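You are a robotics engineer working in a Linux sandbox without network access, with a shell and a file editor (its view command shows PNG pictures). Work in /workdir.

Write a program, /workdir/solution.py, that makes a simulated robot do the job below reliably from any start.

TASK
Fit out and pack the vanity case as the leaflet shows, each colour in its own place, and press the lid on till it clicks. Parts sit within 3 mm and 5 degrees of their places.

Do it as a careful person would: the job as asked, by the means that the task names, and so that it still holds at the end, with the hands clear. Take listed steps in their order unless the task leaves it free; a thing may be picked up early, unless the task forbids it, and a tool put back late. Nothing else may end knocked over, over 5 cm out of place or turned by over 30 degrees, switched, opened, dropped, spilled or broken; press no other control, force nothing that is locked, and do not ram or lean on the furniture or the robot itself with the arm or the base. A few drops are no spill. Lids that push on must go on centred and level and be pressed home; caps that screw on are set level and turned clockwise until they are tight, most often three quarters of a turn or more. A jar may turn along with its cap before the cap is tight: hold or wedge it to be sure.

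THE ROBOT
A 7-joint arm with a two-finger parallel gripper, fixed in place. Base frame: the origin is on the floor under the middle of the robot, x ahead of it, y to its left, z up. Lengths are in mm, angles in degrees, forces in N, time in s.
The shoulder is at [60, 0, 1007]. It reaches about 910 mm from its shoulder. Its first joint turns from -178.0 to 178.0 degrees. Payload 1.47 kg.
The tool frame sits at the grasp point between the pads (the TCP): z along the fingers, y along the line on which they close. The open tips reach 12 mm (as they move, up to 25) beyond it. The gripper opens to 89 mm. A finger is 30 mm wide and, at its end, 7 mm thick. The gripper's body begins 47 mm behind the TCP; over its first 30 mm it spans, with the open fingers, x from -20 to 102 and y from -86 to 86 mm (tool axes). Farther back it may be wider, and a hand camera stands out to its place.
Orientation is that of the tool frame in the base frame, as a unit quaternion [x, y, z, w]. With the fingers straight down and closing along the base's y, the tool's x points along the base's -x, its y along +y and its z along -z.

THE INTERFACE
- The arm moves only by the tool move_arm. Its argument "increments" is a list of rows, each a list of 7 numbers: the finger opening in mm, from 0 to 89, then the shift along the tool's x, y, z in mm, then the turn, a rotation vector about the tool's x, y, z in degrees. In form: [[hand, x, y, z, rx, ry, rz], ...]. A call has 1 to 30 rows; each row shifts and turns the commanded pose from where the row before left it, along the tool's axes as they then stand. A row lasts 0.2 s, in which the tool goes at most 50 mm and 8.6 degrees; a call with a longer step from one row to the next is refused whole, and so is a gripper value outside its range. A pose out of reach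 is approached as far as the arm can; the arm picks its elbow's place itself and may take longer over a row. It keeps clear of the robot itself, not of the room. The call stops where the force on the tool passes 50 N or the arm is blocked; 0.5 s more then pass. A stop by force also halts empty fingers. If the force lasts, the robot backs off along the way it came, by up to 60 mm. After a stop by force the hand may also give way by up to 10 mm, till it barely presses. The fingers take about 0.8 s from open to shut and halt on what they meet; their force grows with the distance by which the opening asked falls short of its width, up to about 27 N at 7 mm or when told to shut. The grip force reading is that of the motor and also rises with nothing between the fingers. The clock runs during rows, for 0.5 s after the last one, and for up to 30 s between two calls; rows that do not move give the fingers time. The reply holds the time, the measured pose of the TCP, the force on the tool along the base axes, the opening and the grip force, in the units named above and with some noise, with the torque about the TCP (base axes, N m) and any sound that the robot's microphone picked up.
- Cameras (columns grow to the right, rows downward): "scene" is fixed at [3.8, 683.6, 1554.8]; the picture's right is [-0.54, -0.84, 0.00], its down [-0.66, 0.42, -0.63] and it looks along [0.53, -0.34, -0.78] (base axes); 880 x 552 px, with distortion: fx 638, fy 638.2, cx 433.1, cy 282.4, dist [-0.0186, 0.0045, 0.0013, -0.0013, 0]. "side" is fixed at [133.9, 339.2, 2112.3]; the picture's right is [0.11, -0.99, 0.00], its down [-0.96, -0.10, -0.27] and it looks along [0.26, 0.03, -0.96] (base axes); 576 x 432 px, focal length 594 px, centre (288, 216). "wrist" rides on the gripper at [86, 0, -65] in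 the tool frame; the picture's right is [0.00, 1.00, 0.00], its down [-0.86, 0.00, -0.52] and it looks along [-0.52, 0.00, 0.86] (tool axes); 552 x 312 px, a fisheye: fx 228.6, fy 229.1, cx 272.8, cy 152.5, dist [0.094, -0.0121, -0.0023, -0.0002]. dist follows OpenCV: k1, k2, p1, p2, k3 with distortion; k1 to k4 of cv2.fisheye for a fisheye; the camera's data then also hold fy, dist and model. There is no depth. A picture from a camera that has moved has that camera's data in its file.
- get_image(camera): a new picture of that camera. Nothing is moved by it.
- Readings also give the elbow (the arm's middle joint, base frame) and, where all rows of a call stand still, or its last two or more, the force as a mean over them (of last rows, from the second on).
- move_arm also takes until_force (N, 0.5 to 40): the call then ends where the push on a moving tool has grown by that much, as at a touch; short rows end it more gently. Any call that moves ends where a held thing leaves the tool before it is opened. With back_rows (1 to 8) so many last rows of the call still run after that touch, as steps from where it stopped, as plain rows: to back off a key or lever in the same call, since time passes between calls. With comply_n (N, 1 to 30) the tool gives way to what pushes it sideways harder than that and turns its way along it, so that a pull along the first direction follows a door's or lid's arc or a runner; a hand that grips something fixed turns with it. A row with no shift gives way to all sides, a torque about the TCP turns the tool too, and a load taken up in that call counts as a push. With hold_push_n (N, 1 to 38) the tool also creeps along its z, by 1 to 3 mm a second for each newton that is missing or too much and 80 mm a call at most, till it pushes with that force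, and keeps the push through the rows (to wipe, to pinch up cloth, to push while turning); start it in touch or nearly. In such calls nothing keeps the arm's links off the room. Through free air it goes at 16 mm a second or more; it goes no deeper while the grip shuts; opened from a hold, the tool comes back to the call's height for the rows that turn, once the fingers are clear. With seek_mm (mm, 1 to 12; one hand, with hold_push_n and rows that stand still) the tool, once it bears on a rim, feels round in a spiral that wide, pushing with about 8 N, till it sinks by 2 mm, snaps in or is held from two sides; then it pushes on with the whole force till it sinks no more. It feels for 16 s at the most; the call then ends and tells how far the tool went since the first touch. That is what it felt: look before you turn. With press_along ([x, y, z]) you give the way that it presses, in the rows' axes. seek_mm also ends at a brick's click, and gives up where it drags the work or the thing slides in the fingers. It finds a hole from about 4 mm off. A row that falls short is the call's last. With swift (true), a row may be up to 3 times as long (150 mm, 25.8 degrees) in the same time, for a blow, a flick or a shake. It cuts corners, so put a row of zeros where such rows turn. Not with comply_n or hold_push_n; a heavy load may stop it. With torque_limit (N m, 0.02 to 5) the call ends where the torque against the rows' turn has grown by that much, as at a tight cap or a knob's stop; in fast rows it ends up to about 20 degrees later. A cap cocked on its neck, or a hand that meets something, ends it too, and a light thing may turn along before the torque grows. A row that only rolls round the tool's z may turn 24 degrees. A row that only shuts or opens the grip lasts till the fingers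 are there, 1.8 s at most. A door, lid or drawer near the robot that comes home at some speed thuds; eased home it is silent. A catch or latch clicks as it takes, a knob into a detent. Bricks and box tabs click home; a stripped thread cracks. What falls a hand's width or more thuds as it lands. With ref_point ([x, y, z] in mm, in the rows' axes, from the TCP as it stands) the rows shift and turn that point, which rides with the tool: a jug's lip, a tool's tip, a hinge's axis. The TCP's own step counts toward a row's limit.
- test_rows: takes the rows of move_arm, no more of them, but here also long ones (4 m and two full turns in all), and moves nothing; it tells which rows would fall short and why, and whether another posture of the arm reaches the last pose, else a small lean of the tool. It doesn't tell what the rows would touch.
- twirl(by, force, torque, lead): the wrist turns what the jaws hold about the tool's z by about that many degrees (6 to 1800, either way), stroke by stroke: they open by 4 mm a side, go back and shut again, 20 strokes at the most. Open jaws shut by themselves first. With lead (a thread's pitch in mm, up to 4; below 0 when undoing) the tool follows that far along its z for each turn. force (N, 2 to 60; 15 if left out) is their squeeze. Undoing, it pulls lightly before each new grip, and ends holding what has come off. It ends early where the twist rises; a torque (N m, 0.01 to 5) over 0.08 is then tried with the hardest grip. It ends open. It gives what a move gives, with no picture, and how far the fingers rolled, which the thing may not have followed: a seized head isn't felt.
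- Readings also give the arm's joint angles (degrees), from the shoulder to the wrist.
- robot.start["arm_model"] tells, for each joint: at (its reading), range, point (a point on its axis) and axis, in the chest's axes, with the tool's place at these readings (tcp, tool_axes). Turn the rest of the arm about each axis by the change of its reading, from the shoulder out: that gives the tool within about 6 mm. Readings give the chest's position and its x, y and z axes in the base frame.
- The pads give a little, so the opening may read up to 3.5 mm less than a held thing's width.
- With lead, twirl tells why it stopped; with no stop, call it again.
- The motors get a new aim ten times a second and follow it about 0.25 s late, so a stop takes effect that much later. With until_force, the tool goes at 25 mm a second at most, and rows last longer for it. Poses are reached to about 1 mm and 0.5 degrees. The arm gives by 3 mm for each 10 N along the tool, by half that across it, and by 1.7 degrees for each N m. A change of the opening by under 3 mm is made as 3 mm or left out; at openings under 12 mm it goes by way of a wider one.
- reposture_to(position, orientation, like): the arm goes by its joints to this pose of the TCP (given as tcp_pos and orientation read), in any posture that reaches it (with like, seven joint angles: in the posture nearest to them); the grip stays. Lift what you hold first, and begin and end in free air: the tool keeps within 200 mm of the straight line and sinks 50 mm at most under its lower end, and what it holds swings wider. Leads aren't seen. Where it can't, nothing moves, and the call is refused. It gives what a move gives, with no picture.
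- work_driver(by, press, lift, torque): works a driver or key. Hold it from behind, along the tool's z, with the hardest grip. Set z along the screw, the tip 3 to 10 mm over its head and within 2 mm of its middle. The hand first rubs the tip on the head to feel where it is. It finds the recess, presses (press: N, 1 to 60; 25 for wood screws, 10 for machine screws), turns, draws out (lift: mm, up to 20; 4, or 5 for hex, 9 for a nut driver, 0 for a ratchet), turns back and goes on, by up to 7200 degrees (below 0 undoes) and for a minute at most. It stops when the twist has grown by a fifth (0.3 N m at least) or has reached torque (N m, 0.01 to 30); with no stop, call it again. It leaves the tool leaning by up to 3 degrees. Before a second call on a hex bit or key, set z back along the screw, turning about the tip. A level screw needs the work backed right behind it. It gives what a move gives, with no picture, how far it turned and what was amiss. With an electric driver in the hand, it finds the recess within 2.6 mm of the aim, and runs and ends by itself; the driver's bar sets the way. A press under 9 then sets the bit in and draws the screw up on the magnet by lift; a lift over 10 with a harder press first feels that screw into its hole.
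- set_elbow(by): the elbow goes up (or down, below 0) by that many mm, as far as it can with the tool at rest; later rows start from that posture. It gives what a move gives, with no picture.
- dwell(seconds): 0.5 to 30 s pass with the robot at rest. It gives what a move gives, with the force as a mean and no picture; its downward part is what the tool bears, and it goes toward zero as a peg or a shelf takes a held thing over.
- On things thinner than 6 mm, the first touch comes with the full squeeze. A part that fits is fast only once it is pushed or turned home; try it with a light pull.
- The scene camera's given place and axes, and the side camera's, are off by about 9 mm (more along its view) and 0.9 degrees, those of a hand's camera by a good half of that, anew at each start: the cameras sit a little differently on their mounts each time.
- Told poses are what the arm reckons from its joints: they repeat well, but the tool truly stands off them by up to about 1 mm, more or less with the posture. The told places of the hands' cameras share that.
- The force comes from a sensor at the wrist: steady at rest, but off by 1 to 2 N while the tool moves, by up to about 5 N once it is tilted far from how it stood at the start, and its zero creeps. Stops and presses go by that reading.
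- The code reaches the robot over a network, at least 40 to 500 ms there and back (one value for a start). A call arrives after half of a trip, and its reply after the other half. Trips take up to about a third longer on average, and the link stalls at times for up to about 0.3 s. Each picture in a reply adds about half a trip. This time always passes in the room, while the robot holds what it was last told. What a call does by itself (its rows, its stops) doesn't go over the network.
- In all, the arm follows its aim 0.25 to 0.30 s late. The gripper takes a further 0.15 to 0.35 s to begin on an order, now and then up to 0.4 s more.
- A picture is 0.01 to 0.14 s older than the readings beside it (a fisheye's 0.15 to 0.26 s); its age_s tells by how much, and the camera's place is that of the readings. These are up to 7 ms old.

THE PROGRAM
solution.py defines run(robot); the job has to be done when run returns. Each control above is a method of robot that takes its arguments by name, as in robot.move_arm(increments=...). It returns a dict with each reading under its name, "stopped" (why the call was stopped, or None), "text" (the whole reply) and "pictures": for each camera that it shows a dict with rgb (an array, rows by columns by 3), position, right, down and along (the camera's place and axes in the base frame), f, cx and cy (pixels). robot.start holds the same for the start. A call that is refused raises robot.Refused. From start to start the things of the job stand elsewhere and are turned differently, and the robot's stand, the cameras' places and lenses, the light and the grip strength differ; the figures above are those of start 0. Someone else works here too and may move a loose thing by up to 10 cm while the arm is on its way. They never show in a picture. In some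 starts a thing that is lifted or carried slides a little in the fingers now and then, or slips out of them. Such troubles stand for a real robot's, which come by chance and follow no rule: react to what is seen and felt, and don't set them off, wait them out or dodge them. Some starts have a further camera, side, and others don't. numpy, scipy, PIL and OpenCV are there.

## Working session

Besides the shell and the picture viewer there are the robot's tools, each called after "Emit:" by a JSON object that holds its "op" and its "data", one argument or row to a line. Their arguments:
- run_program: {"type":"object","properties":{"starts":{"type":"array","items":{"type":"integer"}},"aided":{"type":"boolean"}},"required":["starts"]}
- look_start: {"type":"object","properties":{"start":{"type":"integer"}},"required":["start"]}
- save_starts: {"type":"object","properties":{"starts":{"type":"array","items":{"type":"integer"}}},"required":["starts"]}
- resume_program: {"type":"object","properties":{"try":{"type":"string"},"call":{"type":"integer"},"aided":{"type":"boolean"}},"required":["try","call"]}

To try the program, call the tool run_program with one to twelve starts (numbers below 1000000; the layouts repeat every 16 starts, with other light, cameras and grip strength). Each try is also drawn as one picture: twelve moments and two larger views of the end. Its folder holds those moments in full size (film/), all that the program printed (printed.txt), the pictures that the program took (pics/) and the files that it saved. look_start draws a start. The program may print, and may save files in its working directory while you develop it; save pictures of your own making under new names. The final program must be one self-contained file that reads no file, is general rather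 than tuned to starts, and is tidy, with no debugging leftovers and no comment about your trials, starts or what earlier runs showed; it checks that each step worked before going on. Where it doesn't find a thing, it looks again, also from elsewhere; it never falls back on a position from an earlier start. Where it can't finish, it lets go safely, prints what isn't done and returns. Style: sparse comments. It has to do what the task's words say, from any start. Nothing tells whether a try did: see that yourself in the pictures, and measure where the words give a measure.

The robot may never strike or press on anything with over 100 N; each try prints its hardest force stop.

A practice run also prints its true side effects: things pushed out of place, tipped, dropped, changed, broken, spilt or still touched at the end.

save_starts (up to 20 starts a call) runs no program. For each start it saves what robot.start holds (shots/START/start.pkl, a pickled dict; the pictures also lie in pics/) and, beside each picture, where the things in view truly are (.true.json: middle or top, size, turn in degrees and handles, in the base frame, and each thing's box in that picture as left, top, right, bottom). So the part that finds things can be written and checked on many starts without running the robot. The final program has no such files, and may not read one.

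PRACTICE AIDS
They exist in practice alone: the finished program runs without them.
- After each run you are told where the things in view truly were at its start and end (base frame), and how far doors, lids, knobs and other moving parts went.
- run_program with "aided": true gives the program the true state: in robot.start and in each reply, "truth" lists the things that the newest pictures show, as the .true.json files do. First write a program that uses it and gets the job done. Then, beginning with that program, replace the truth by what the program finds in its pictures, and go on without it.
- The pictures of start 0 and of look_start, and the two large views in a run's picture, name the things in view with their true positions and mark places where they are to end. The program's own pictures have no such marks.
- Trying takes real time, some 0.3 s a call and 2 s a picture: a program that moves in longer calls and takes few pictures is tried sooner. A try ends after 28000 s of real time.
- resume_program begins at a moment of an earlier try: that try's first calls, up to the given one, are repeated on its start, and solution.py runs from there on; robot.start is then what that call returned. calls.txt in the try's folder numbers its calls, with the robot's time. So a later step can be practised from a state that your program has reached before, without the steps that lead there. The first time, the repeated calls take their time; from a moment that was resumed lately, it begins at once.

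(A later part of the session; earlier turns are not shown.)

```bash
cd /workdir && ls && wc -l src/*.py && cat src/a_geom.py src/b1_models.py
```

```text
build.sh
crop.py
dev
leaf.py
mont.py
pics
runs
shots
solution.py
src
start0
t1.py
v
  222 src/a_geom.py
  130 src/b1_models.py
  269 src/b2_view.py
  184 src/b3_search.py
  118 src/c_arm.py
  180 src/d_plan.py
  221 src/e_scene.py
  301 src/f_pack.py
 1625 total
"""Fits out and packs the vanity case as its leaflet shows, then presses the lid home."""
import functools
import itertools

import cv2
import numpy as np
from scipy.spatial.transform import Rotation

X, Y, Z = np.eye(3)


class Trouble(Exception):
    """A step that did not work."""


# ---------------------------------------------------------------- geometry

def unit(v):
    return v / (np.linalg.norm(v, axis=-1, keepdims=True) + 1e-12)


def rot(vector):
    return cv2.Rodrigues(np.radians(np.asarray(vector, float)))[0]


def rotvec(R):
    return Rotation.from_matrix(R[:3, :3]).as_rotvec(degrees=True)


def pose(p=(0, 0, 0), R=None):
    T = np.eye(4)
    T[:3, 3] = p
    if R is not None:
        T[:3, :3] = R
    return T


def inv(T):
    return pose(-T[:3, :3].T @ T[:3, 3], T[:3, :3].T)


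def apply(T, points):
    return np.asarray(points, float) @ T[:3, :3].T + T[:3, 3]


def shifted(T, by):
    return pose(T[:3, 3] + by, T[:3, :3])


def turned(T, by, about):
    """T turned by a rotation vector (degrees) about a point."""
    R = rot(by)
    return pose(about + R @ (T[:3, 3] - about), R @ T[:3, :3])


def wrap(angle):
    return (angle + 180) % 360 - 180


def bearing(v):
    return np.degrees(np.arctan2(v[1], v[0]))


def angle_between(a, b):
    return np.degrees(np.arccos(np.clip(unit(a) @ unit(b), -1, 1)))


def swing(a, b):
    """The least rotation vector that takes direction a to b."""
    axis = np.cross(a, b)
    if np.linalg.norm(axis) < 1e-9:
        axis = np.cross(a, X if abs(a[0]) < 0.9 else Y)
    return unit(axis) * angle_between(a, b)


def downward(heading, pitch=0.0, roll=0.0):
    """Tool axes with x toward heading; pitch points the fingers toward the camera's side."""
    return rot(Z * heading) @ rot(X * 180) @ rot(Y * pitch) @ rot(X * roll)


def heading_and_lean(R):
    lean = swing(-Z, R[:3, 2])
    return bearing(rot(-lean) @ R[:3, 0]), lean


class Solid:
    """Painted boxes and cylinders (about their own z)."""
    FIELDS = ("middle", "axes", "half", "round", "paint", "edges")

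    def __init__(self, *columns):
        self.middle, self.axes, self.half, self.round, self.paint, self.edges = map(np.asarray, columns)

    def __add__(self, other):
        return Solid(*(np.concatenate([getattr(self, f), getattr(other, f)]) for f in self.FIELDS))

    def __getitem__(self, which):
        return Solid(*(getattr(self, f)[which] for f in self.FIELDS))

    def __len__(self):
        return len(self.half)

    def at(self, T):
        return Solid(apply(T, self.middle), T[:3, :3] @ self.axes, self.half, self.round, self.paint, self.edges)

    def distances(self, points):
        """Signed distance from each point to each piece."""
        flat = self.axes.transpose(1, 0, 2).reshape(3, -1).astype(np.float32)
        offset = np.einsum("mi,mij->mj", self.middle, self.axes).astype(np.float32)
        q = np.abs((points.astype(np.float32) @ flat).reshape(len(points), -1, 3) - offset)
        q[:, self.round, 0] = np.hypot(q[:, self.round, 0], q[:, self.round, 1])
        q[:, self.round, 1] = -1e3
        q -= self.half.astype(np.float32)
        inside = np.minimum(np.maximum(np.maximum(q[..., 0], q[..., 1]), q[..., 2]), 0)
        np.maximum(q, 0, out=q)
        return np.sqrt(np.einsum("nmi,nmi->nm", q, q)) + inside

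    def near(self, points, margin):
        middle = (points.min(0) + points.max(0)) / 2
        return self[self.distances(middle[None])[0] < np.linalg.norm(points - middle, axis=1).max() + margin]

    def cast(self, eye, rays, shrink=0.0):
        """Depth, piece and surface normal where each ray first hits."""
        o = np.einsum("mi,mij->mj", eye - self.middle, self.axes)
        d = (rays @ self.axes.transpose(1, 0, 2).reshape(3, -1)).reshape(len(rays), -1, 3) + 1e-12
        half = np.maximum(self.half - shrink, 0.01)
        middle, spread = -o / d, np.abs(half / d)
        r = self.round
        a = d[:, r, 0] ** 2 + d[:, r, 1] ** 2
        b = (d[:, r, 0] * o[r, 0] + d[:, r, 1] * o[r, 1]) / a
        square = b * b - (o[r, 0] ** 2 + o[r, 1] ** 2 - half[r, 0] ** 2) / a
        middle[:, r, :2] = -b[..., None]
        spread[:, r, :2] = (np.sign(square) * np.sqrt(np.abs(square)))[..., None]
        enter = middle - spread
        depth = enter.max(2)
        depth[(depth > (middle + spread).min(2)) | (depth < 0)] = 1e5
        piece, rows = depth.argmin(1), np.arange(len(rays))
        depth, face = depth[rows, piece], enter[rows, piece].argmax(1)
        hit = o[piece] + depth[:, None] * d[rows, piece]
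        normal = np.where((r[piece] & (face < 2))[:, None], hit * [1, 1, 0], hit * np.eye(3)[face])
        return depth, piece, np.einsum("nij,nj->ni", self.axes[piece], unit(normal))

    def skin(self, spacing):
        """Points all over the pieces, with their normals, areas and pieces."""
        found = []
        for k, half in enumerate(self.half):
            ticks = [spread(-h, h, spacing) for h in half]
            for axis, sign in itertools.product(range(3), (-1, 1)):
                if axis == 2 or not self.round[k]:
                    P = np.array(list(itertools.product(*(t if i != axis else [sign * half[i]] for i, t in enumerate(ticks)))))
                    area = 4 * half.prod() / half[axis] / len(P)
                    P = P[np.hypot(P[:, 0], P[:, 1]) < half[0]] if self.round[k] else P
                    found.append((k, P, 0 * P + sign * np.eye(3)[axis], area))
            if self.round[k]:
                out = circle(half[0], spacing)
                P = np.concatenate([out * half[0] + z * Z for z in ticks[2]])
                found.append((k, P, np.tile(out, (len(ticks[2]), 1)), 4 * np.pi * half[0] * half[2] / len(P)))
        return [np.concatenate(column) for column in zip(*(
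            (self.middle[k] + P @ self.axes[k].T, N @ self.axes[k].T, np.full(len(P), area), np.full(len(P), k))
            for k, P, N, area in found))]

    def creases(self, spacing, eye=None, every=False):
        """Points on the pieces' edges, with their tangents, the normals on both sides and their pieces."""
        found = []
        for k, half in enumerate(self.half):
            lines = []
            if self.round[k]:
                out = circle(half[0], spacing)
                lines += [(out * half[0] + s * half[2] * Z, np.cross(Z, out), out, s * Z) for s in (-1, 1)]
                if eye is not None:
                    e = (eye - self.middle[k]) @ self.axes[k]
                    across = np.degrees(np.arccos(min(1.0, half[0] / np.hypot(e[0], e[1]))))
                    for side in (-1, 1):
                        n = rot(Z * (bearing(e) + side * across))[:, 0]
                        lines.append((n * half[0] + spread(-half[2], half[2], spacing)[:, None] * Z, Z, n, n))
            else:
                for axis, s, t in itertools.product(range(3), (-1, 1), (-1, 1)):
                    along, a, b = np.roll(np.eye(3), -axis, axis=0)
                    lines.append(((s * a + t * b) * half + spread(-half[axis], half[axis], spacing)[:, None] * along,
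                                  along, s * a, t * b))
            for P, *vectors in lines:
                if every or self.edges[k] in ("all", "outline") or (self.edges[k] == "top" and P[:, 2].min() > half[2] - 1e-6):
                    found.append([self.middle[k] + P @ self.axes[k].T, *((0 * P + v) @ self.axes[k].T for v in vectors),
                                  np.full(len(P), k)])
        return [np.concatenate(column) for column in zip(*found)]


def spread(low, high, spacing):
    count = max(1, int(round((high - low) / spacing)))
    return low + (np.arange(count) + 0.5) * (high - low) / count


def circle(radius, spacing):
    a = spread(0, 2 * np.pi, min(spacing / radius, 0.6))
    return np.column_stack([np.cos(a), np.sin(a), 0 * a])


def box(x, y, z, paint="dark", edges="all"):
    """A number stands for the span from minus to plus that number."""
    spans = np.array([(-s, s) if np.isscalar(s) else sorted(s) for s in (x, y, z)], float)
    return Solid([spans.mean(1)], [np.eye(3)], [np.diff(spans)[:, 0] / 2], [False], [paint], [edges])


def drum(radius, z, paint="dark", edges="all"):
    piece = box(radius, radius, z, paint, edges)
    piece.round[:] = True
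    return piece


def along(piece, a, b):
    """A piece made by piece(length) on the z axis, laid from point a to point b."""
    a, b = np.array(a, float), np.array(b, float)
    return piece(np.linalg.norm(b - a)).at(pose(a, rot(swing(Z, b - a))))


def union(pieces):
    pieces = list(pieces)
    return sum(pieces[1:], pieces[0])


def frame(x, y, wall, z, paint, edges="top"):
    return union(piece for s in (-1, 1) for piece in (
        box(x, (s * y, s * (y - wall)), z, paint, edges), box((s * x, s * (x - wall)), y, z, paint, edges)))


# ---------------------------------------------------------------- the things
# Each has its origin in the middle of its underside. The case's x runs along it, its y to the back.

WORK_HEIGHTS = (700, 820)
BOARD_HEIGHT = 18.0
HOLDERS = {"long": (0, -120, 25), "left": (-78, -160, 35), "right": (78, -160, 35)}
# Log brightness, red against green, and yellow against blue, all against the grey board.
TONES = {paint: np.float32(values) for paint, values in {
    "board": (0, 0, 0), "table": (0.25, 0.04, 0.04), "wood": (-0.45, 0.27, 0.4), "paper": (0.3, 0.06, 0.06),
    "pink": (0, 0.52, 0.11), "cream": (0.25, 0.08, 0.09), "gold": (0, 0.3, 0.8), "glass": (0.09, 0.1, 0.06),
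    "red": (-0.55, 0.9, 0.4), "purple": (-0.6, 0.4, -0.38), "teal": (-0.5, -0.58, -0.24), "green": (-0.1, -0.35, 0.3),
    "blue": (-0.25, -0.35, -0.52), "yellow": (0.1, 0.21, 0.97), "label": (0.2, 0.05, 0.09), "black": (-0.95, 0.02, 0.01),
    "orange": (-0.05, 0.8, 0.87), "silver": (0.35, 0.02, 0.02), "brown": (-0.4, 0.38, 0.28), "dark": (-1.4, 0, 0)}.items()}
PALE = ("cream", "glass", "label", "silver")


def fingertip(opening):
    return np.sqrt(55 ** 2 - (opening / 2 - 9) ** 2) - 29.9


def hand_solid(opening, whole=True):
    pad, tip = opening / 2, fingertip(opening)
    pieces = []
    for s in (-1, 1):
        pivot = (0, s * (pad + 12.5), tip - 47)
        knuckle = (0, s * (pad + 49 - opening / 8), tip - 68 - opening / 6.5)
        pieces += [box(15, (s * pad, s * (pad + 7)), (tip - 41, tip)),
                   box(8, (s * pad, s * (pad + 13.5)), (tip - 41, tip - 5)),
                   box(15, (s * (pad + 4), s * (pad + 19)), (tip - 54, tip - 41)),
                   along(lambda n: box(8, 8, (0, n + 4)), pivot, knuckle),
                   along(lambda n: box(15, 6, (0, n)), pivot, (0, s * 20, -73))]
        if whole:
            pieces.append(along(lambda n: box(8, 8, (0, n)), knuckle, (0, s * 40, -88)))
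    pieces.append(box(26, 53, (-90, -47)))
    if whole:
        pieces += [box(37, 53, (-160, -90)), drum(50, (-280, -160)), box((-58, -30), 18, (-123, -87)),
                   box((78, 111), 16, (-101, -62)), along(lambda n: box(6, 6, (0, n)), (37, 0, -125), (90, 0, -88))]
    return union(pieces)


def case_solid():
    pieces = [frame(110, 75, 5, (0, 70), "pink"), box(110, 75, (0, 5), "pink", "")]
    for s, t in itertools.product((-1, 1), repeat=2):
        pieces += [box((s * 105, s * 97), (t * 70, t * 62), (5, 62), "pink", ""),
                   box((s * 105, s * 99), (t * 2, t * 5), (5, 44), "pink", "")]
        pieces += [box((t * 35 + r * 2, t * 35 + r * 5), (s * 70, s * 64), (5, 44), "pink", "") for r in (-1, 1)]
    return union(pieces)


def bench_solid():
    """The table, the work board with its stops and holders, and the leaflet, about the case."""
    leaflet = box((-255, 185), 3, (0, 305), "paper").at(pose((0, 185, -BOARD_HEIGHT), rot(X * -28)))
    return union([box((-900, 490), (-262, 450), (-60, -BOARD_HEIGHT), "table"),
                  box(365, (-230, 110), (-BOARD_HEIGHT, 0), "board"), leaflet,
                  *(box(66, (s * 76, s * 84), (0, 10), "wood") + box((s * 111, s * 119), 45, (0, 10), "wood") for s in (-1, 1)),
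                  *(box((x - half, x + half), (y + s * 2, y + s * 8), (0, 10), "wood")
                    for x, y, half in HOLDERS.values() for s in (-1, 1))])


def divider_solid(half, slots):
    ends = [-half, *(s + side * 3 for s in slots for side in (-1, 1)), half]
    return union([box(half, 1.5, (0, 20), "cream", "")]
                 + [box(span, 1.5, (20, 40), "cream") for span in zip(ends[::2], ends[1::2])])


def bottle_solid(paint):
    return union([drum(15.5, (0, 18), paint, ""), drum(15, (18, 21), paint, "outline"),
                  drum(10, (21, 28), paint, ""), drum(7.5, (28, 53.5), "gold")])


def pot_solid(paint):
    return union([drum(18.5, (0.5, 5), paint, "outline"), drum(19, (5, 27), "label"), drum(19.5, (27, 47.4), paint)])


def lipstick_solid(paint):
    return union(box(x, 9.3, (0.7, 19.3), p) for x, p in (((-36.3, -5.7), paint), ((-5.7, -0.5), "gold"), ((-0.5, 36.3), paint)))


def compact_solid():
    return union([drum(27.2, (0, 16.5), "brown"), drum(8, (10, 16.7), "gold", "top")])


def tray_solid():
    ring = [box(1.5, 8.3, (4, 10), "cream", "top").at(pose(55.5 * X + 31 * out, rot(Z * bearing(out)))) for out in circle(31, 16)]
    return union([frame(104, 69, 3, (0, 18.3), "cream"), box(103, 68, (0, 4), "cream", ""),
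                  box(2, 67, (4, 12), "cream", "top"), box(3.5, 24.5, (12, 34.5), "gold", "outline"), *ring,
                  *(box((-102, -1), (s * 20.5, s * 23.5), (4, 10), "cream", "top") for s in (-1, 1))])


def lid_solid():
    tube = [((-29, 0, 62), (29, 0, 62))]
    for s in (-1, 1):
        tube += [((s * 27, 0, 62), (s * 38.7, 0, 54)), ((s * 38.7, 0, 56), (s * 38.7, 0, 30))]
    return union([frame(109.8, 74.8, 5.5, (0.5, 30.4), "pink", "all"), frame(104.3, 69.3, 4.5, (27, 30.8), "gold"),
                  box(104, 69, (27, 30), "glass", ""), *(along(lambda n: drum(5.7, (0, n), "gold", "outline"), a, b) for a, b in tube)])


class Thing:
    def __init__(self, name, kind, solid, keys, place):
        self.name, self.kind, self.solid, self.keys, self.place = name, kind, solid, keys, place
        self.corners = solid.creases(5, every=True)[0]
        self.middle = (self.corners.min(0) + self.corners.max(0)) / 2
        self.size = self.corners.max(0) - self.corners.min(0)
        self.round = kind in ("bottle", "pot", "compact")
        self.T = None
        self.done, self.lost = False, True

    def centre(self, T=None):
        return apply(self.T if T is None else T, self.middle)

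    def tilt(self):
        return angle_between(self.T[:3, 2], Z)


def leaflet_steps():
    """The parts in the leaflet's order, each with its place in the case."""
    yield Thing("long divider", "divider", divider_solid(104.5, (-35, 35)), ["cream"], pose((0, 0, 5)))
    for side, x in (("left", -35), ("right", 35)):
        yield Thing(f"{side} short divider", "divider", divider_solid(69.5, ()), ["cream"], pose((x, 0, 5), rot(Z * 90)))
    for paint, x in (("red", -70), ("purple", 0), ("teal", 70)):
        yield Thing(f"{paint} bottle", "bottle", bottle_solid(paint), [paint], pose((x, 35, 5)))
    for paint, x in (("green", -70), ("blue", 0), ("yellow", 70)):
        yield Thing(f"{paint} pot", "pot", pot_solid(paint), [paint], pose((x, -35, 5)))
    yield Thing("tray", "tray", tray_solid(), ["gold"], pose((0, 0, 62)))
    for paint, keys, y in (("silver", ["gold", "silver"], -44.7), ("orange", ["orange"], 0), ("black", ["gold", "black"], 44.7)):
        yield Thing(f"{paint} lipstick", "lipstick", lipstick_solid(paint), keys, pose((-51.5, y, 66)))
    yield Thing("compact", "compact", compact_solid(), ["gold", "brown"], pose((55.3, 0, 66)))
    yield Thing("lid", "lid", lid_solid(), ["gold"], pose((0, 0, 70)))
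```

```bash
cd /workdir && cat src/b2_view.py src/b3_search.py
```

```text
# ---------------------------------------------------------------- seeing

MIX = np.float32([[0.35, 0.45, 0.2], [1.2, -1.2, 0], [0.5, 0.5, -1]]).T


def tone(rgb):
    """Log brightness and two log colour ratios, so that light and shade only shift the first."""
    return np.log(np.asarray(rgb, np.float32) + 6) @ MIX


def sample(image, uv, nearest=False):
    flat = uv.reshape(-1, 2).astype(np.float32)
    padded = np.concatenate([flat, np.zeros((-len(flat) % 256, 2), np.float32)]).reshape(-1, 256, 2)
    if not len(flat):
        return np.zeros(uv.shape[:-1] + image.shape[2:], image.dtype)
    values = cv2.remap(image, padded, None, cv2.INTER_NEAREST if nearest else cv2.INTER_LINEAR)
    return values.reshape(-1, *image.shape[2:])[:len(flat)].reshape(uv.shape[:-1] + image.shape[2:])


class View:
    def __init__(self, picture, tool=None, opening=None):
        u, _, vt = np.linalg.svd(np.column_stack([picture["right"], picture["down"], picture["along"]]))
        self.T = self.told = pose(picture["position"], u @ vt)
        self.focal = np.float32([picture["f"], picture.get("fy", picture["f"])])
        self.centre = np.float32([picture["cx"], picture["cy"]])
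        self.fisheye = picture.get("model") == "fisheye"
        self.k = [float(k) for k in picture["dist"]] if self.fisheye else None
        self.rgb = cv2.GaussianBlur(np.float32(picture["rgb"])[..., :3], (0, 0), 0.6)
        self.tool, self.opening = tool, opening
        self.maps = {}
        self.mount(np.zeros(6))
        self.balance()

    def balance(self, cast=None):
        """Takes the camera's colour cast (if not given, the picture's own) and its brightness out of the tones."""
        tones = tone(self.rgb)
        values = tones[::3, ::3][self.open()[::3, ::3] > 0]
        self.cast = np.median(values[:, 1:], axis=0) if cast is None else cast
        grey = values[np.linalg.norm(values[:, 1:] - self.cast, axis=1) < 0.12]
        self.tones = tones - np.float32([np.median((grey if len(grey) > 300 else values)[:, 0]), *self.cast])
        self.maps = {"open": self.open()}

    def mount(self, error):
        self.T = self.told @ pose(error[:3], rot(error[3:]))
        self.eye = self.T[:3, 3]
        self.maps.pop("open", None)

    def bend(self, t):
        k, s = self.k, t * t
        return 1 + s * (k[0] + s * (k[1] + s * (k[2] + s * k[3])))

    def project(self, points):
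        q = (points - self.eye.astype(points.dtype)) @ self.T[:3, :3].astype(points.dtype)
        if self.fisheye:
            r = np.hypot(q[..., 0], q[..., 1]) + 1e-6
            t = np.minimum(np.arctan2(r, q[..., 2]), 1.6)
            scale = t * self.bend(t) / r
        else:
            scale = 1 / np.maximum(q[..., 2], 1)
        return q[..., :2] * scale[..., None] * self.focal + self.centre

    def rays(self, uv):
        m = (np.asarray(uv, float) - self.centre) / self.focal
        d = np.linalg.norm(m, axis=-1, keepdims=True) + 1e-9
        t = np.arctan(d)
        for _ in range(8 * self.fisheye):
            t = d / self.bend(t)
        return np.concatenate([m * np.sin(t) / d, np.cos(t)], -1) @ self.T[:3, :3].T

    def on_level(self, uv, z):
        rays = self.rays(uv)
        return self.eye + rays * ((z - self.eye[2]) / np.minimum(rays[..., 2], -0.05))[..., None]

    def open(self):
        """1 where the picture shows the room, not the fingers or the lens's border."""
        if "open" not in self.maps:
            mask = np.zeros(self.rgb.shape[:2], np.uint8)
            mask[3:-3, 3:-3] = 1
            if self.fisheye:
                rows, columns = np.indices(mask.shape)
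                mask[np.hypot(columns - self.centre[0], rows - self.centre[1]) > 1.13 * self.focal[0]] = 0
            if self.tool is not None:
                hand = hand_solid(self.opening, whole=False).at(self.tool)
                hand.half = hand.half + 1.2
                for k in range(len(hand)):
                    uv = self.project(hand[[k]].creases(12, every=True)[0])
                    corners = apply(pose(hand.middle[k], hand.axes[k]), hand.half[k] * list(itertools.product((-1, 1), repeat=3)))
                    cv2.fillConvexPoly(mask, cv2.convexHull(np.int32(np.vstack([uv, self.project(corners)]))), 0)
            self.maps["open"] = cv2.erode(mask, np.ones((3, 3), np.uint8))
        return self.maps["open"]

    def likeness(self, paint):
        """0 to 1 for each pixel: how well it matches a paint in some light."""
        if paint not in self.maps:
            light, colour = TONES[paint][0], TONES[paint][1:]
            strength = np.linalg.norm(colour)
            share = np.clip(self.tones[..., 1:] @ colour / strength ** 2, 0.65, 1.5)
            off = ((self.tones[..., 1:] - share[..., None] * colour) ** 2).sum(2) / (0.05 + 0.09 * strength) ** 2
            low, high = (-0.75 if paint == "silver" else -0.45, 2) if paint in PALE else (-2, 0.3) if paint == "black" else (-0.95, 0.7)
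            level = self.tones[..., 0] - light
            like = np.exp(-0.5 * (off + ((level - np.clip(level, low, high)) / 0.15) ** 2))
            if paint == "gold":
                bump = self.standing_out(2, 9)
                like = np.maximum(like, np.clip((bump - 0.08) / 0.2, 0, 0.8) * (self.standing_out(1, 9) < 0.6 * bump) * (level > -0.8))
            self.maps[paint] = np.float32(like)
        return self.maps[paint]

    def standing_out(self, channel, width):
        """How far a tone rises above its surroundings in patches under that many pixels wide."""
        return cv2.morphologyEx(cv2.GaussianBlur(self.tones[..., channel], (0, 0), 0.7), cv2.MORPH_TOPHAT, np.ones((width, width)))

    def grain(self):
        """Edge strength times the cosine and sine of twice the edge's angle."""
        if "grain" not in self.maps:
            gx, gy = (cv2.Sobel(self.tones, cv2.CV_32F, k, 1 - k) / 8 for k in (1, 0))
            xx, yy, xy = (gx * gx).sum(2), (gy * gy).sum(2), (gx * gy).sum(2)
            field = np.dstack([xx - yy, 2 * xy]) / (xx + yy + 0.003)[..., None]
            self.maps["grain"] = cv2.GaussianBlur(field, (0, 0), 0.9)
        return self.maps["grain"]

    def shows(self, point):
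        return bool(sample(self.open(), self.project(point[None]), nearest=True)[0])


class Edges:
    """The edges of a thing that one view should show, and the contrast expected across each."""

    def __init__(self, view, thing, T, world):
        self.view = view
        solid = thing.solid.at(T)
        distance = np.linalg.norm(thing.centre(T) - view.eye)
        spacing = max(2.5 * distance / view.focal[0], thing.size.max() / 45)
        P, tangent, _, _, pieces = solid.creases(spacing, view.eye)
        uv = view.project(P)
        keep = sample(view.open(), uv, nearest=True) > 0
        P, tangent, uv, smooth = P[keep], tangent[keep], uv[keep], solid.edges[pieces[keep]] == "outline"
        self.points = self.tangents = self.contrast = np.zeros((0, 3))
        if not keep.any():
            return
        scene = solid + self.in_sight(world, thing.centre(T), np.linalg.norm(thing.size) / 2)
        depth = np.linalg.norm(P - view.eye, axis=1)
        run = view.project(P + tangent) - uv
        keep = (scene.cast(view.eye, unit(P - view.eye), 0.15)[0] > depth - 0.5) \
            & (np.linalg.norm(run, axis=1) * depth > 0.3 * view.focal[0])
        P, tangent, uv, depth, smooth = P[keep], tangent[keep], uv[keep], depth[keep], smooth[keep]
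        across = unit(run[keep][:, ::-1] * [-1, 1])
        if not keep.any():
            return
        sides = []
        for s in (-1, 1):
            far, piece, normal = scene.cast(view.eye, view.rays(uv + s * 0.9 * across))
            look = np.array([TONES[p] for p in scene.paint[piece]])
            look[:, 0] += 0.5 * (normal[:, 2] - 1) - 0.25 * (far > depth + 4)
            look[far > 1e4] = TONES["board"]
            sides.append((look, piece < len(solid), far < depth - 8, scene.paint[piece]))
        contrast = sides[1][0] - sides[0][0]
        keep = (np.linalg.norm(contrast, axis=1) > 0.12) & (sides[0][1] | sides[1][1]) & ~sides[0][2] & ~sides[1][2]
        keep &= ~(smooth & (sides[0][3] == sides[1][3]))
        self.points, self.tangents, self.contrast = apply(inv(T), P[keep]), tangent[keep] @ T[:3, :3], contrast[keep]

    def in_sight(self, world, centre, radius):
        ray = unit(centre - self.view.eye)
        line = self.view.eye + np.arange(20, np.linalg.norm(centre - self.view.eye) + 150, 15)[:, None] * ray
        return world[world.distances(line).min(0) < radius + 10]

    def match(self, T, reach):
        """Finds each edge in the picture, about reach pixels from where T puts it."""
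        P = apply(T, self.points)
        uv = self.view.project(P)
        run = unit(self.view.project(P + self.tangents @ T[:3, :3].T) - uv)
        self.across = run[:, ::-1] * [-1, 1]
        ticks = np.arange(-int(4 * reach) - 5, int(4 * reach) + 6) / 2
        line = uv[:, None] + ticks[:, None] * self.across[:, None]
        profile = sum(sample(self.view.rgb, line + s * run[:, None]) for s in (-1, 0, 1)) / 3
        level = profile[:, np.abs(ticks) <= reach + 1].mean(1, keepdims=True) + 10
        step, ticks = (profile[:, 4:] - profile[:, :-4]) / level @ MIX, ticks[2:-2]
        colour = np.linalg.norm(self.contrast[:, 1:], axis=1, keepdims=True)
        trust = colour ** 2 / (colour ** 2 + 0.06)
        light = np.where(np.abs(self.contrast[:, :1]) > 0.2, step[..., 0] * np.sign(self.contrast[:, :1]), np.abs(step[..., 0]))
        response = trust * np.einsum("nsk,nk->ns", step[..., 1:], unit(self.contrast[:, 1:])) + (1 - 0.75 * trust) * light
        response *= sample(self.view.open(), line[:, 2:-2], nearest=True)
        a, b, c = response[:, :-2], response[:, 1:-1], response[:, 2:]
        strength = np.where((b > a) & (b >= c) & (b > 0), b * b / (b * b + 0.006), 0)
        offset = ticks[1:-1] + 0.25 * np.clip((a - c) / np.minimum(a - 2 * b + c, -1e-6), -1, 1)
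        best = np.arange(len(P)), (strength * np.abs(b) ** 0.5 * np.exp(-0.5 * (offset / reach) ** 2)).argmax(1)
        self.found, self.strength = uv + offset[best][:, None] * self.across, strength[best]
        self.support = (strength * np.exp(-0.5 * (offset / 0.8) ** 2)).max(1)

    def linearise(self, T, scale):
        """Weighted misfits in pixels, their gradients by the points' places, and those places."""
        P = apply(T, self.points)
        misfit = ((self.view.project(P + 0.1 * np.eye(4, 3)[:, None]) - self.found) * self.across).sum(2)
        weight = np.sqrt(self.strength) / (1 + (misfit[3] / scale) ** 2)
        return misfit[3] * weight, (misfit[:3] - misfit[3]).T / 0.1 * weight[:, None], P


FREE = (50, 50, 50, 30, 30, 30)
LEVEL = (50, 50, 0.4, 0.1, 0.1, 30)
PIXEL_NOISE = 1.5


class Fit:
    """A thing's pose from its edges. give holds how far it may shift (mm) and turn (degrees) along axes."""

    def __init__(self, thing, T, views, world, give=FREE, axes=np.eye(3), about=None, reaches=(4, 2.5, 1.5, 1, 1)):
        self.T, self.quality, self.count, start = T, 0.0, 0, T
        hinge = apply(inv(T), thing.centre(T) if about is None else about)
        stiffness = np.kron(np.eye(2), axes.T) / np.array(give)[:, None]
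        listed = None
        for reach in reaches:
            if listed is None or mismatch(thing, self.T, listed, whole=True) > 1.2:
                listed = self.T
                self.edges = [e for e in (Edges(view, thing, self.T, world) for view in views) if len(e.points) > 3]
            if not self.edges:
                return
            for edges in self.edges:
                edges.match(self.T, reach)
            for _ in range(3):
                pivot = apply(self.T, hinge)
                drift = np.concatenate([pivot - apply(start, hinge), rotvec(self.T @ inv(start))])
                rows, misfits = [stiffness], [stiffness @ drift]
                for edges in self.edges:
                    misfit, gradient, P = edges.linearise(self.T, reach)
                    rows.append(np.hstack([gradient, np.radians(np.cross(P - pivot, gradient))]) / PIXEL_NOISE)
                    misfits.append(misfit / PIXEL_NOISE)
                J = np.vstack(rows)
                step = -np.linalg.solve(J.T @ J, J.T @ np.concatenate(misfits))
                self.T = shifted(turned(self.T, step[3:], pivot), step[:3])
        for edges in self.edges:
            edges.match(self.T, 1)
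        support = np.concatenate([edges.support for edges in self.edges])
        self.count = len(support)
        self.quality = support.sum() / (self.count + 5)
        self.doubt = np.sqrt(np.diag(np.linalg.inv(J.T @ J)))


def mismatch(thing, A, B, whole=False):
    """The farthest that a point of the thing lies apart in two poses, leaving out a round thing's spin."""
    turn = angle_between(A[:3, 2], B[:3, 2]) if thing.round and not whole else np.linalg.norm(rotvec(A @ inv(B)))
    return np.linalg.norm(thing.centre(A) - thing.centre(B)) + np.radians(turn) * thing.size.max() / 2


def calibrate(case, views, world, error, reaches):
    """Finds the hand camera's mounting error together with the case's pose."""
    stiffness = np.diag(1 / np.array([8, 8, 8, 0.8, 0.8, 0.8, 100, 100, 100, 30]))
    for reach in reaches:
        for view in views:
            view.mount(error)
        found = [e for e in (Edges(view, case, case.T, world) for view in views) if len(e.points) > 3]
        for edges in found:
            edges.match(case.T, reach)
        for _ in range(4):
            rows, misfits = [stiffness], [stiffness @ np.append(error, np.zeros(4))]
            for edges in found:
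                view = edges.view
                view.mount(error)
                misfit, gradient, P = edges.linearise(case.T, reach)
                rows.append(np.hstack([-gradient @ view.told[:3, :3], -np.radians(np.cross(P - view.eye, gradient)) @ view.T[:3, :3],
                                       gradient, np.radians(np.cross(P - case.T[:3, 3], gradient))[:, 2:]]) / PIXEL_NOISE)
                misfits.append(misfit / PIXEL_NOISE)
            J = np.vstack(rows)
            step = -np.linalg.solve(J.T @ J, J.T @ np.concatenate(misfits))
            error = error + step[:6]
            case.T = shifted(turned(case.T, step[9] * Z, case.T[:3, 3]), step[6:9])
    for view in views:
        view.mount(error)
    return error, np.concatenate([edges.support for edges in found] + [[0]]).mean()


class Appearance:
    """Points on a thing's paints and edges, for scoring many poses at once."""

    def __init__(self, thing):
        solid, random = thing.solid, np.random.default_rng(0)
        P, N, area, piece = solid.skin(np.clip(thing.size.max() / 25, 3, 6))
        bare = solid.distances(P + 0.4 * N).min(1) > 0.1
        self.skins = {}
        for paint in sorted(set(solid.paint)):
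            which = random.permutation(np.flatnonzero(bare & (solid.paint[piece] == paint)))[:70]
            self.skins[paint] = np.float32(P[which]), np.float32(N[which]), np.float32(area[which])
        P, tangent, a, b, _ = solid.creases(4)
        which = random.permutation(np.flatnonzero(solid.distances(P + 0.5 * (a + b)).min(1) > 0.2))[:130]
        self.creases = [np.float32(column[which]) for column in (P, tangent, a, b)]

    def scores(self, R, p, views):
        """How well colours and edges agree, for poses with axes R and origins p."""
        turn, p = np.float32(R.transpose(0, 2, 1)), np.float32(p)[:, None]
        shares = np.array([0.4 if paint in PALE else 1.0 for paint in self.skins])
        total = np.zeros(len(p))
        for view in views:
            eye = (np.float32(view.eye) - p) @ np.float32(R)
            for share, (paint, (P, N, area)) in zip(shares / shares.sum(), self.skins.items()):
                uv = view.project(P @ turn + p)
                weight = np.maximum((unit(eye - P) * N).sum(2), 0) * area * sample(view.open(), uv, nearest=True)
                total += share * (weight * sample(view.likeness(paint), uv)).sum(1) / (weight.sum(1) + 0.04 * area.sum())
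            P, tangent, a, b = self.creases
            uv = view.project(P @ turn + p)
            run = unit(view.project((P + tangent) @ turn + p) - uv)
            weight = (np.maximum(((eye - P) * a).sum(2), ((eye - P) * b).sum(2)) > 0) * sample(view.open(), uv, nearest=True)
            grain = sample(view.grain(), uv)
            match = grain[..., 0] * (run[..., 1] ** 2 - run[..., 0] ** 2) - 2 * grain[..., 1] * run[..., 0] * run[..., 1]
            total += (2.0 if shares.max() < 1 else 1.3) * (weight * match).sum(1) / (weight.sum(1) + 10)
        return total / max(len(views), 1)

    def score(self, T, views):
        return self.scores(T[None, :3, :3], T[None, :3, 3], views)[0]


appearance = functools.cache(Appearance)


def best_views(views, point, count):
    """The views that show a point from nearest and most nearly above."""
    def cost(view):
        d = view.eye - point
        return np.linalg.norm(d) + np.hypot(d[0], d[1]) * 0.5
    return sorted((view for view in views if view.shows(point)), key=cost)[:count]


def breed(thing, R, p, views, random, rounds=(1, 0.7, 0.5, 0.3), count=120):
    """The best pose after scattering new ones about the best so far, less widely in each round."""
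    turn = np.degrees(7 / thing.size.max()) * (Z if thing.kind == "case" else 1)
    score = appearance(thing).scores(R, p, views)
    for scale in rounds:
        elite = np.argsort(-score)[:12]
        parent = random.choice(elite, count)
        spin = Rotation.from_rotvec(random.normal(0, scale, (count, 3)) * turn, degrees=True).as_matrix() @ R[parent]
        moved = p[parent] + (R[parent] - spin) @ thing.middle + random.normal(0, 2.5 * scale, (count, 3))
        R, p = np.concatenate([R[elite], spin]), np.concatenate([p[elite], moved])
        score = np.concatenate([score[elite], appearance(thing).scores(spin, moved, views)])
    return pose(p[score.argmax()], R[score.argmax()])


def guess_case(case, views):
    """Rough poses for the case at the large pink patches of some views, each with its score, the likeliest first."""
    random, guesses, count = np.random.default_rng(0), [], 1500
    for view in views:
        mask = cv2.morphologyEx(np.uint8(view.likeness("pink") > 0.3) & view.open(), cv2.MORPH_OPEN, np.ones((7, 7)))
        _, labels, stats, _ = cv2.connectedComponentsWithStats(mask)
        for k in np.argsort(-stats[1:, 4])[:3] + 1:
            if stats[k, 4] < 500:
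                continue
            pixels = np.argwhere(labels == k)[:, ::-1]
            rays = view.rays(pixels[random.integers(len(pixels), size=(count, 3))].mean(1))
            level = random.uniform(*WORK_HEIGHTS, count)
            p = view.eye + rays * ((level + 40 - view.eye[2]) / np.minimum(rays[:, 2], -0.1))[:, None] - 40 * Z
            R = Rotation.from_euler("Z", random.uniform(0, 180, (count, 1)), degrees=True).as_matrix()
            seeing = [v for v in views if v is view or v.shows(np.median(p, axis=0))]
            T = breed(case, R, p, seeing, random, (4, 4, 3, 2, 2, 1, 1, 0.5), 200)
            filled = sample(mask, view.project(apply(T, box(95, 60, (69, 70)).skin(15)[0])), nearest=True).mean()
            guesses.append((filled * appearance(case).score(T, seeing), T))
    return sorted(guesses, key=lambda guess: -guess[0])


class Search:
    """Finds a thing anywhere in some views: poses are drawn at patches of its colours, bred and fitted."""

    def __init__(self, thing, views, world, bench):
        self.thing, self.views, self.world, self.bench = thing, views, world, bench
        self.random = np.random.default_rng(len(views))

    def patches(self):
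        """Groups of rays through patches of the thing's colours that nothing known accounts for."""
        groups, level = [], self.bench[2, 3] + self.thing.size[2] * 0.7
        for view, paint in itertools.product(self.views, self.thing.keys):
            mask = np.uint8(view.likeness(paint) > 0.4) & view.open()
            if paint in PALE:
                mask &= (view.standing_out(0, 45) > 0.25) & (view.tones[..., 0] > -0.1)
            alike = (paint, "paper", "wood", *(PALE if paint in PALE else ("yellow",) if paint == "gold" else ()))
            _, labels, stats, middles = cv2.connectedComponentsWithStats(mask)
            points = view.on_level(middles[1:], level)
            local = apply(inv(self.bench), points)
            area = stats[1:, 4] * (np.linalg.norm(points - view.eye, axis=1) / view.focal[0]) ** 2
            for k in np.flatnonzero((area > 25) & (area < 2.5 * np.prod(np.sort(self.thing.size)[1:])) & (stats[1:, 4] > 5)
                                    & (np.abs(local[:, 0]) < 560) & (np.abs(local[:, 1] + 50) < 270)):
                pixels = np.argwhere(labels == k + 1)[:, ::-1]
                rays = view.rays(pixels[self.random.integers(len(pixels), size=30)])
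                rays = rays[~np.isin(self.world.paint[self.world.cast(view.eye, rays, -1.5)[1]], alike)]
                if len(rays) < 12:
                    continue
                group = next((g for g in groups if np.linalg.norm(g[0] - points[k]) < 30), None)
                if group is None:
                    group = (points[k], [])
                    groups.append(group)
                group[1].append((view, paint, rays))
        return sorted(groups, key=lambda group: -len(group[1]))[:24]

    def resting(self, count):
        """Ways in which the thing might lie."""
        kind, random = self.thing.kind, self.random
        heading = random.uniform(-180, 180, count)
        over = np.zeros(count)
        if kind in ("bottle", "pot"):
            over = 90.0 * (random.random(count) < 0.6)
        if kind == "divider":
            astray = random.random(count) < 0.4
            heading = np.where(astray, heading, bearing(self.bench[:3, 0]) + 90.0 * (random.random(count) < 0.2))
            over = 90.0 * (astray & (random.random(count) < 0.7))
        limit = {"lipstick": 18, "compact": 20, "lid": 5, "tray": 4}.get(kind, 0)
        lean = random.normal(0, 1, (count, 3)) * [1, 1, 0] * limit * (random.random((count, 1)) < 0.4)
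        return (Rotation.from_rotvec(lean, degrees=True)
                * Rotation.from_euler("ZX", np.column_stack([heading, over]), degrees=True)).as_matrix()

    def draw(self, point, sources, count):
        R = self.resting(count)
        above = point + 300 * Z + np.vstack([np.zeros((3, 3)), 22 * circle(22, 25)])
        ground = [p[2] - self.world.cast(p, -Z[None])[0][0] for p in above]
        ground = np.clip(ground, self.bench[2, 3] - BOARD_HEIGHT, self.bench[2, 3] + 90)
        height = self.random.choice(ground, count) - (R[:, 2] @ self.thing.corners[::3].T).min(1)
        p = np.zeros((count, 3))
        for k, (view, paint, rays) in enumerate(sources):
            part = slice(k, None, len(sources))
            P, N, _ = appearance(self.thing).skins[paint]
            facing = R[part, 2] @ N.T + self.random.random((len(R[part]), len(N)))
            anchor = np.einsum("kij,kj->ki", R[part], P[facing.argmax(1)])
            ray = rays[self.random.integers(len(rays), size=len(anchor))]
            p[part] = view.eye + ray * ((height[part] + anchor[:, 2] - view.eye[2]) / ray[:, 2])[:, None] - anchor
        return R, p

    def rate(self, T, views, give=(20, 20, 20, 10, 10, 10)):
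        """The fit that starts at T, with a merit from its edges, its colours and how it rests."""
        thing = self.thing
        fit = Fit(thing, T, views, self.world, give, reaches=(2.5, 1.5, 1, 1))
        gap = self.world.distances(apply(fit.T, np.vstack([thing.corners[::2], thing.middle]))).min()
        fit.merit = fit.quality + appearance(thing).score(fit.T, views) / 2 - 0.08 * max(abs(gap) - 2.5, 0)
        return fit

    def better_way_round(self, fit, views):
        thing = self.thing
        if thing.kind not in ("lipstick", "tray", "pot"):
            return fit
        axis = fit.T[:3, 2] if thing.kind == "tray" else np.cross(fit.T[:3, 2 if thing.round else 0], [0.01, 0, 1])
        other = self.rate(turned(fit.T, 180 * unit(axis), thing.centre(fit.T)), views)
        return max(fit, other, key=lambda f: f.merit)

    def run(self, effort=1):
        """The likeliest fits, the best first."""
        thing, starts, fits = self.thing, [], []
        large = thing.size.max() > 100
        for point, sources in self.patches():
            views = best_views(self.views, point, 3)
            R, p = self.draw(point, sources, effort * (500 if large else 250))
            free = self.world.distances(p + R @ thing.middle).min(1) > thing.size.min() / 2 - 6
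            score = appearance(thing).scores(R, p, views[:2]) * (free | large)
            elite = np.argsort(-score)[:40]
            starts.append((score.max(), R[elite], p[elite], views))
        for _, R, p, views in sorted(starts, key=lambda s: -s[0])[:3 * effort]:
            T = breed(thing, R, p, views, self.random)
            views = best_views(self.views, thing.centre(T), 3)
            fits.append(self.better_way_round(self.rate(T, views), views))
        return sorted(fits, key=lambda fit: -fit.merit)
```

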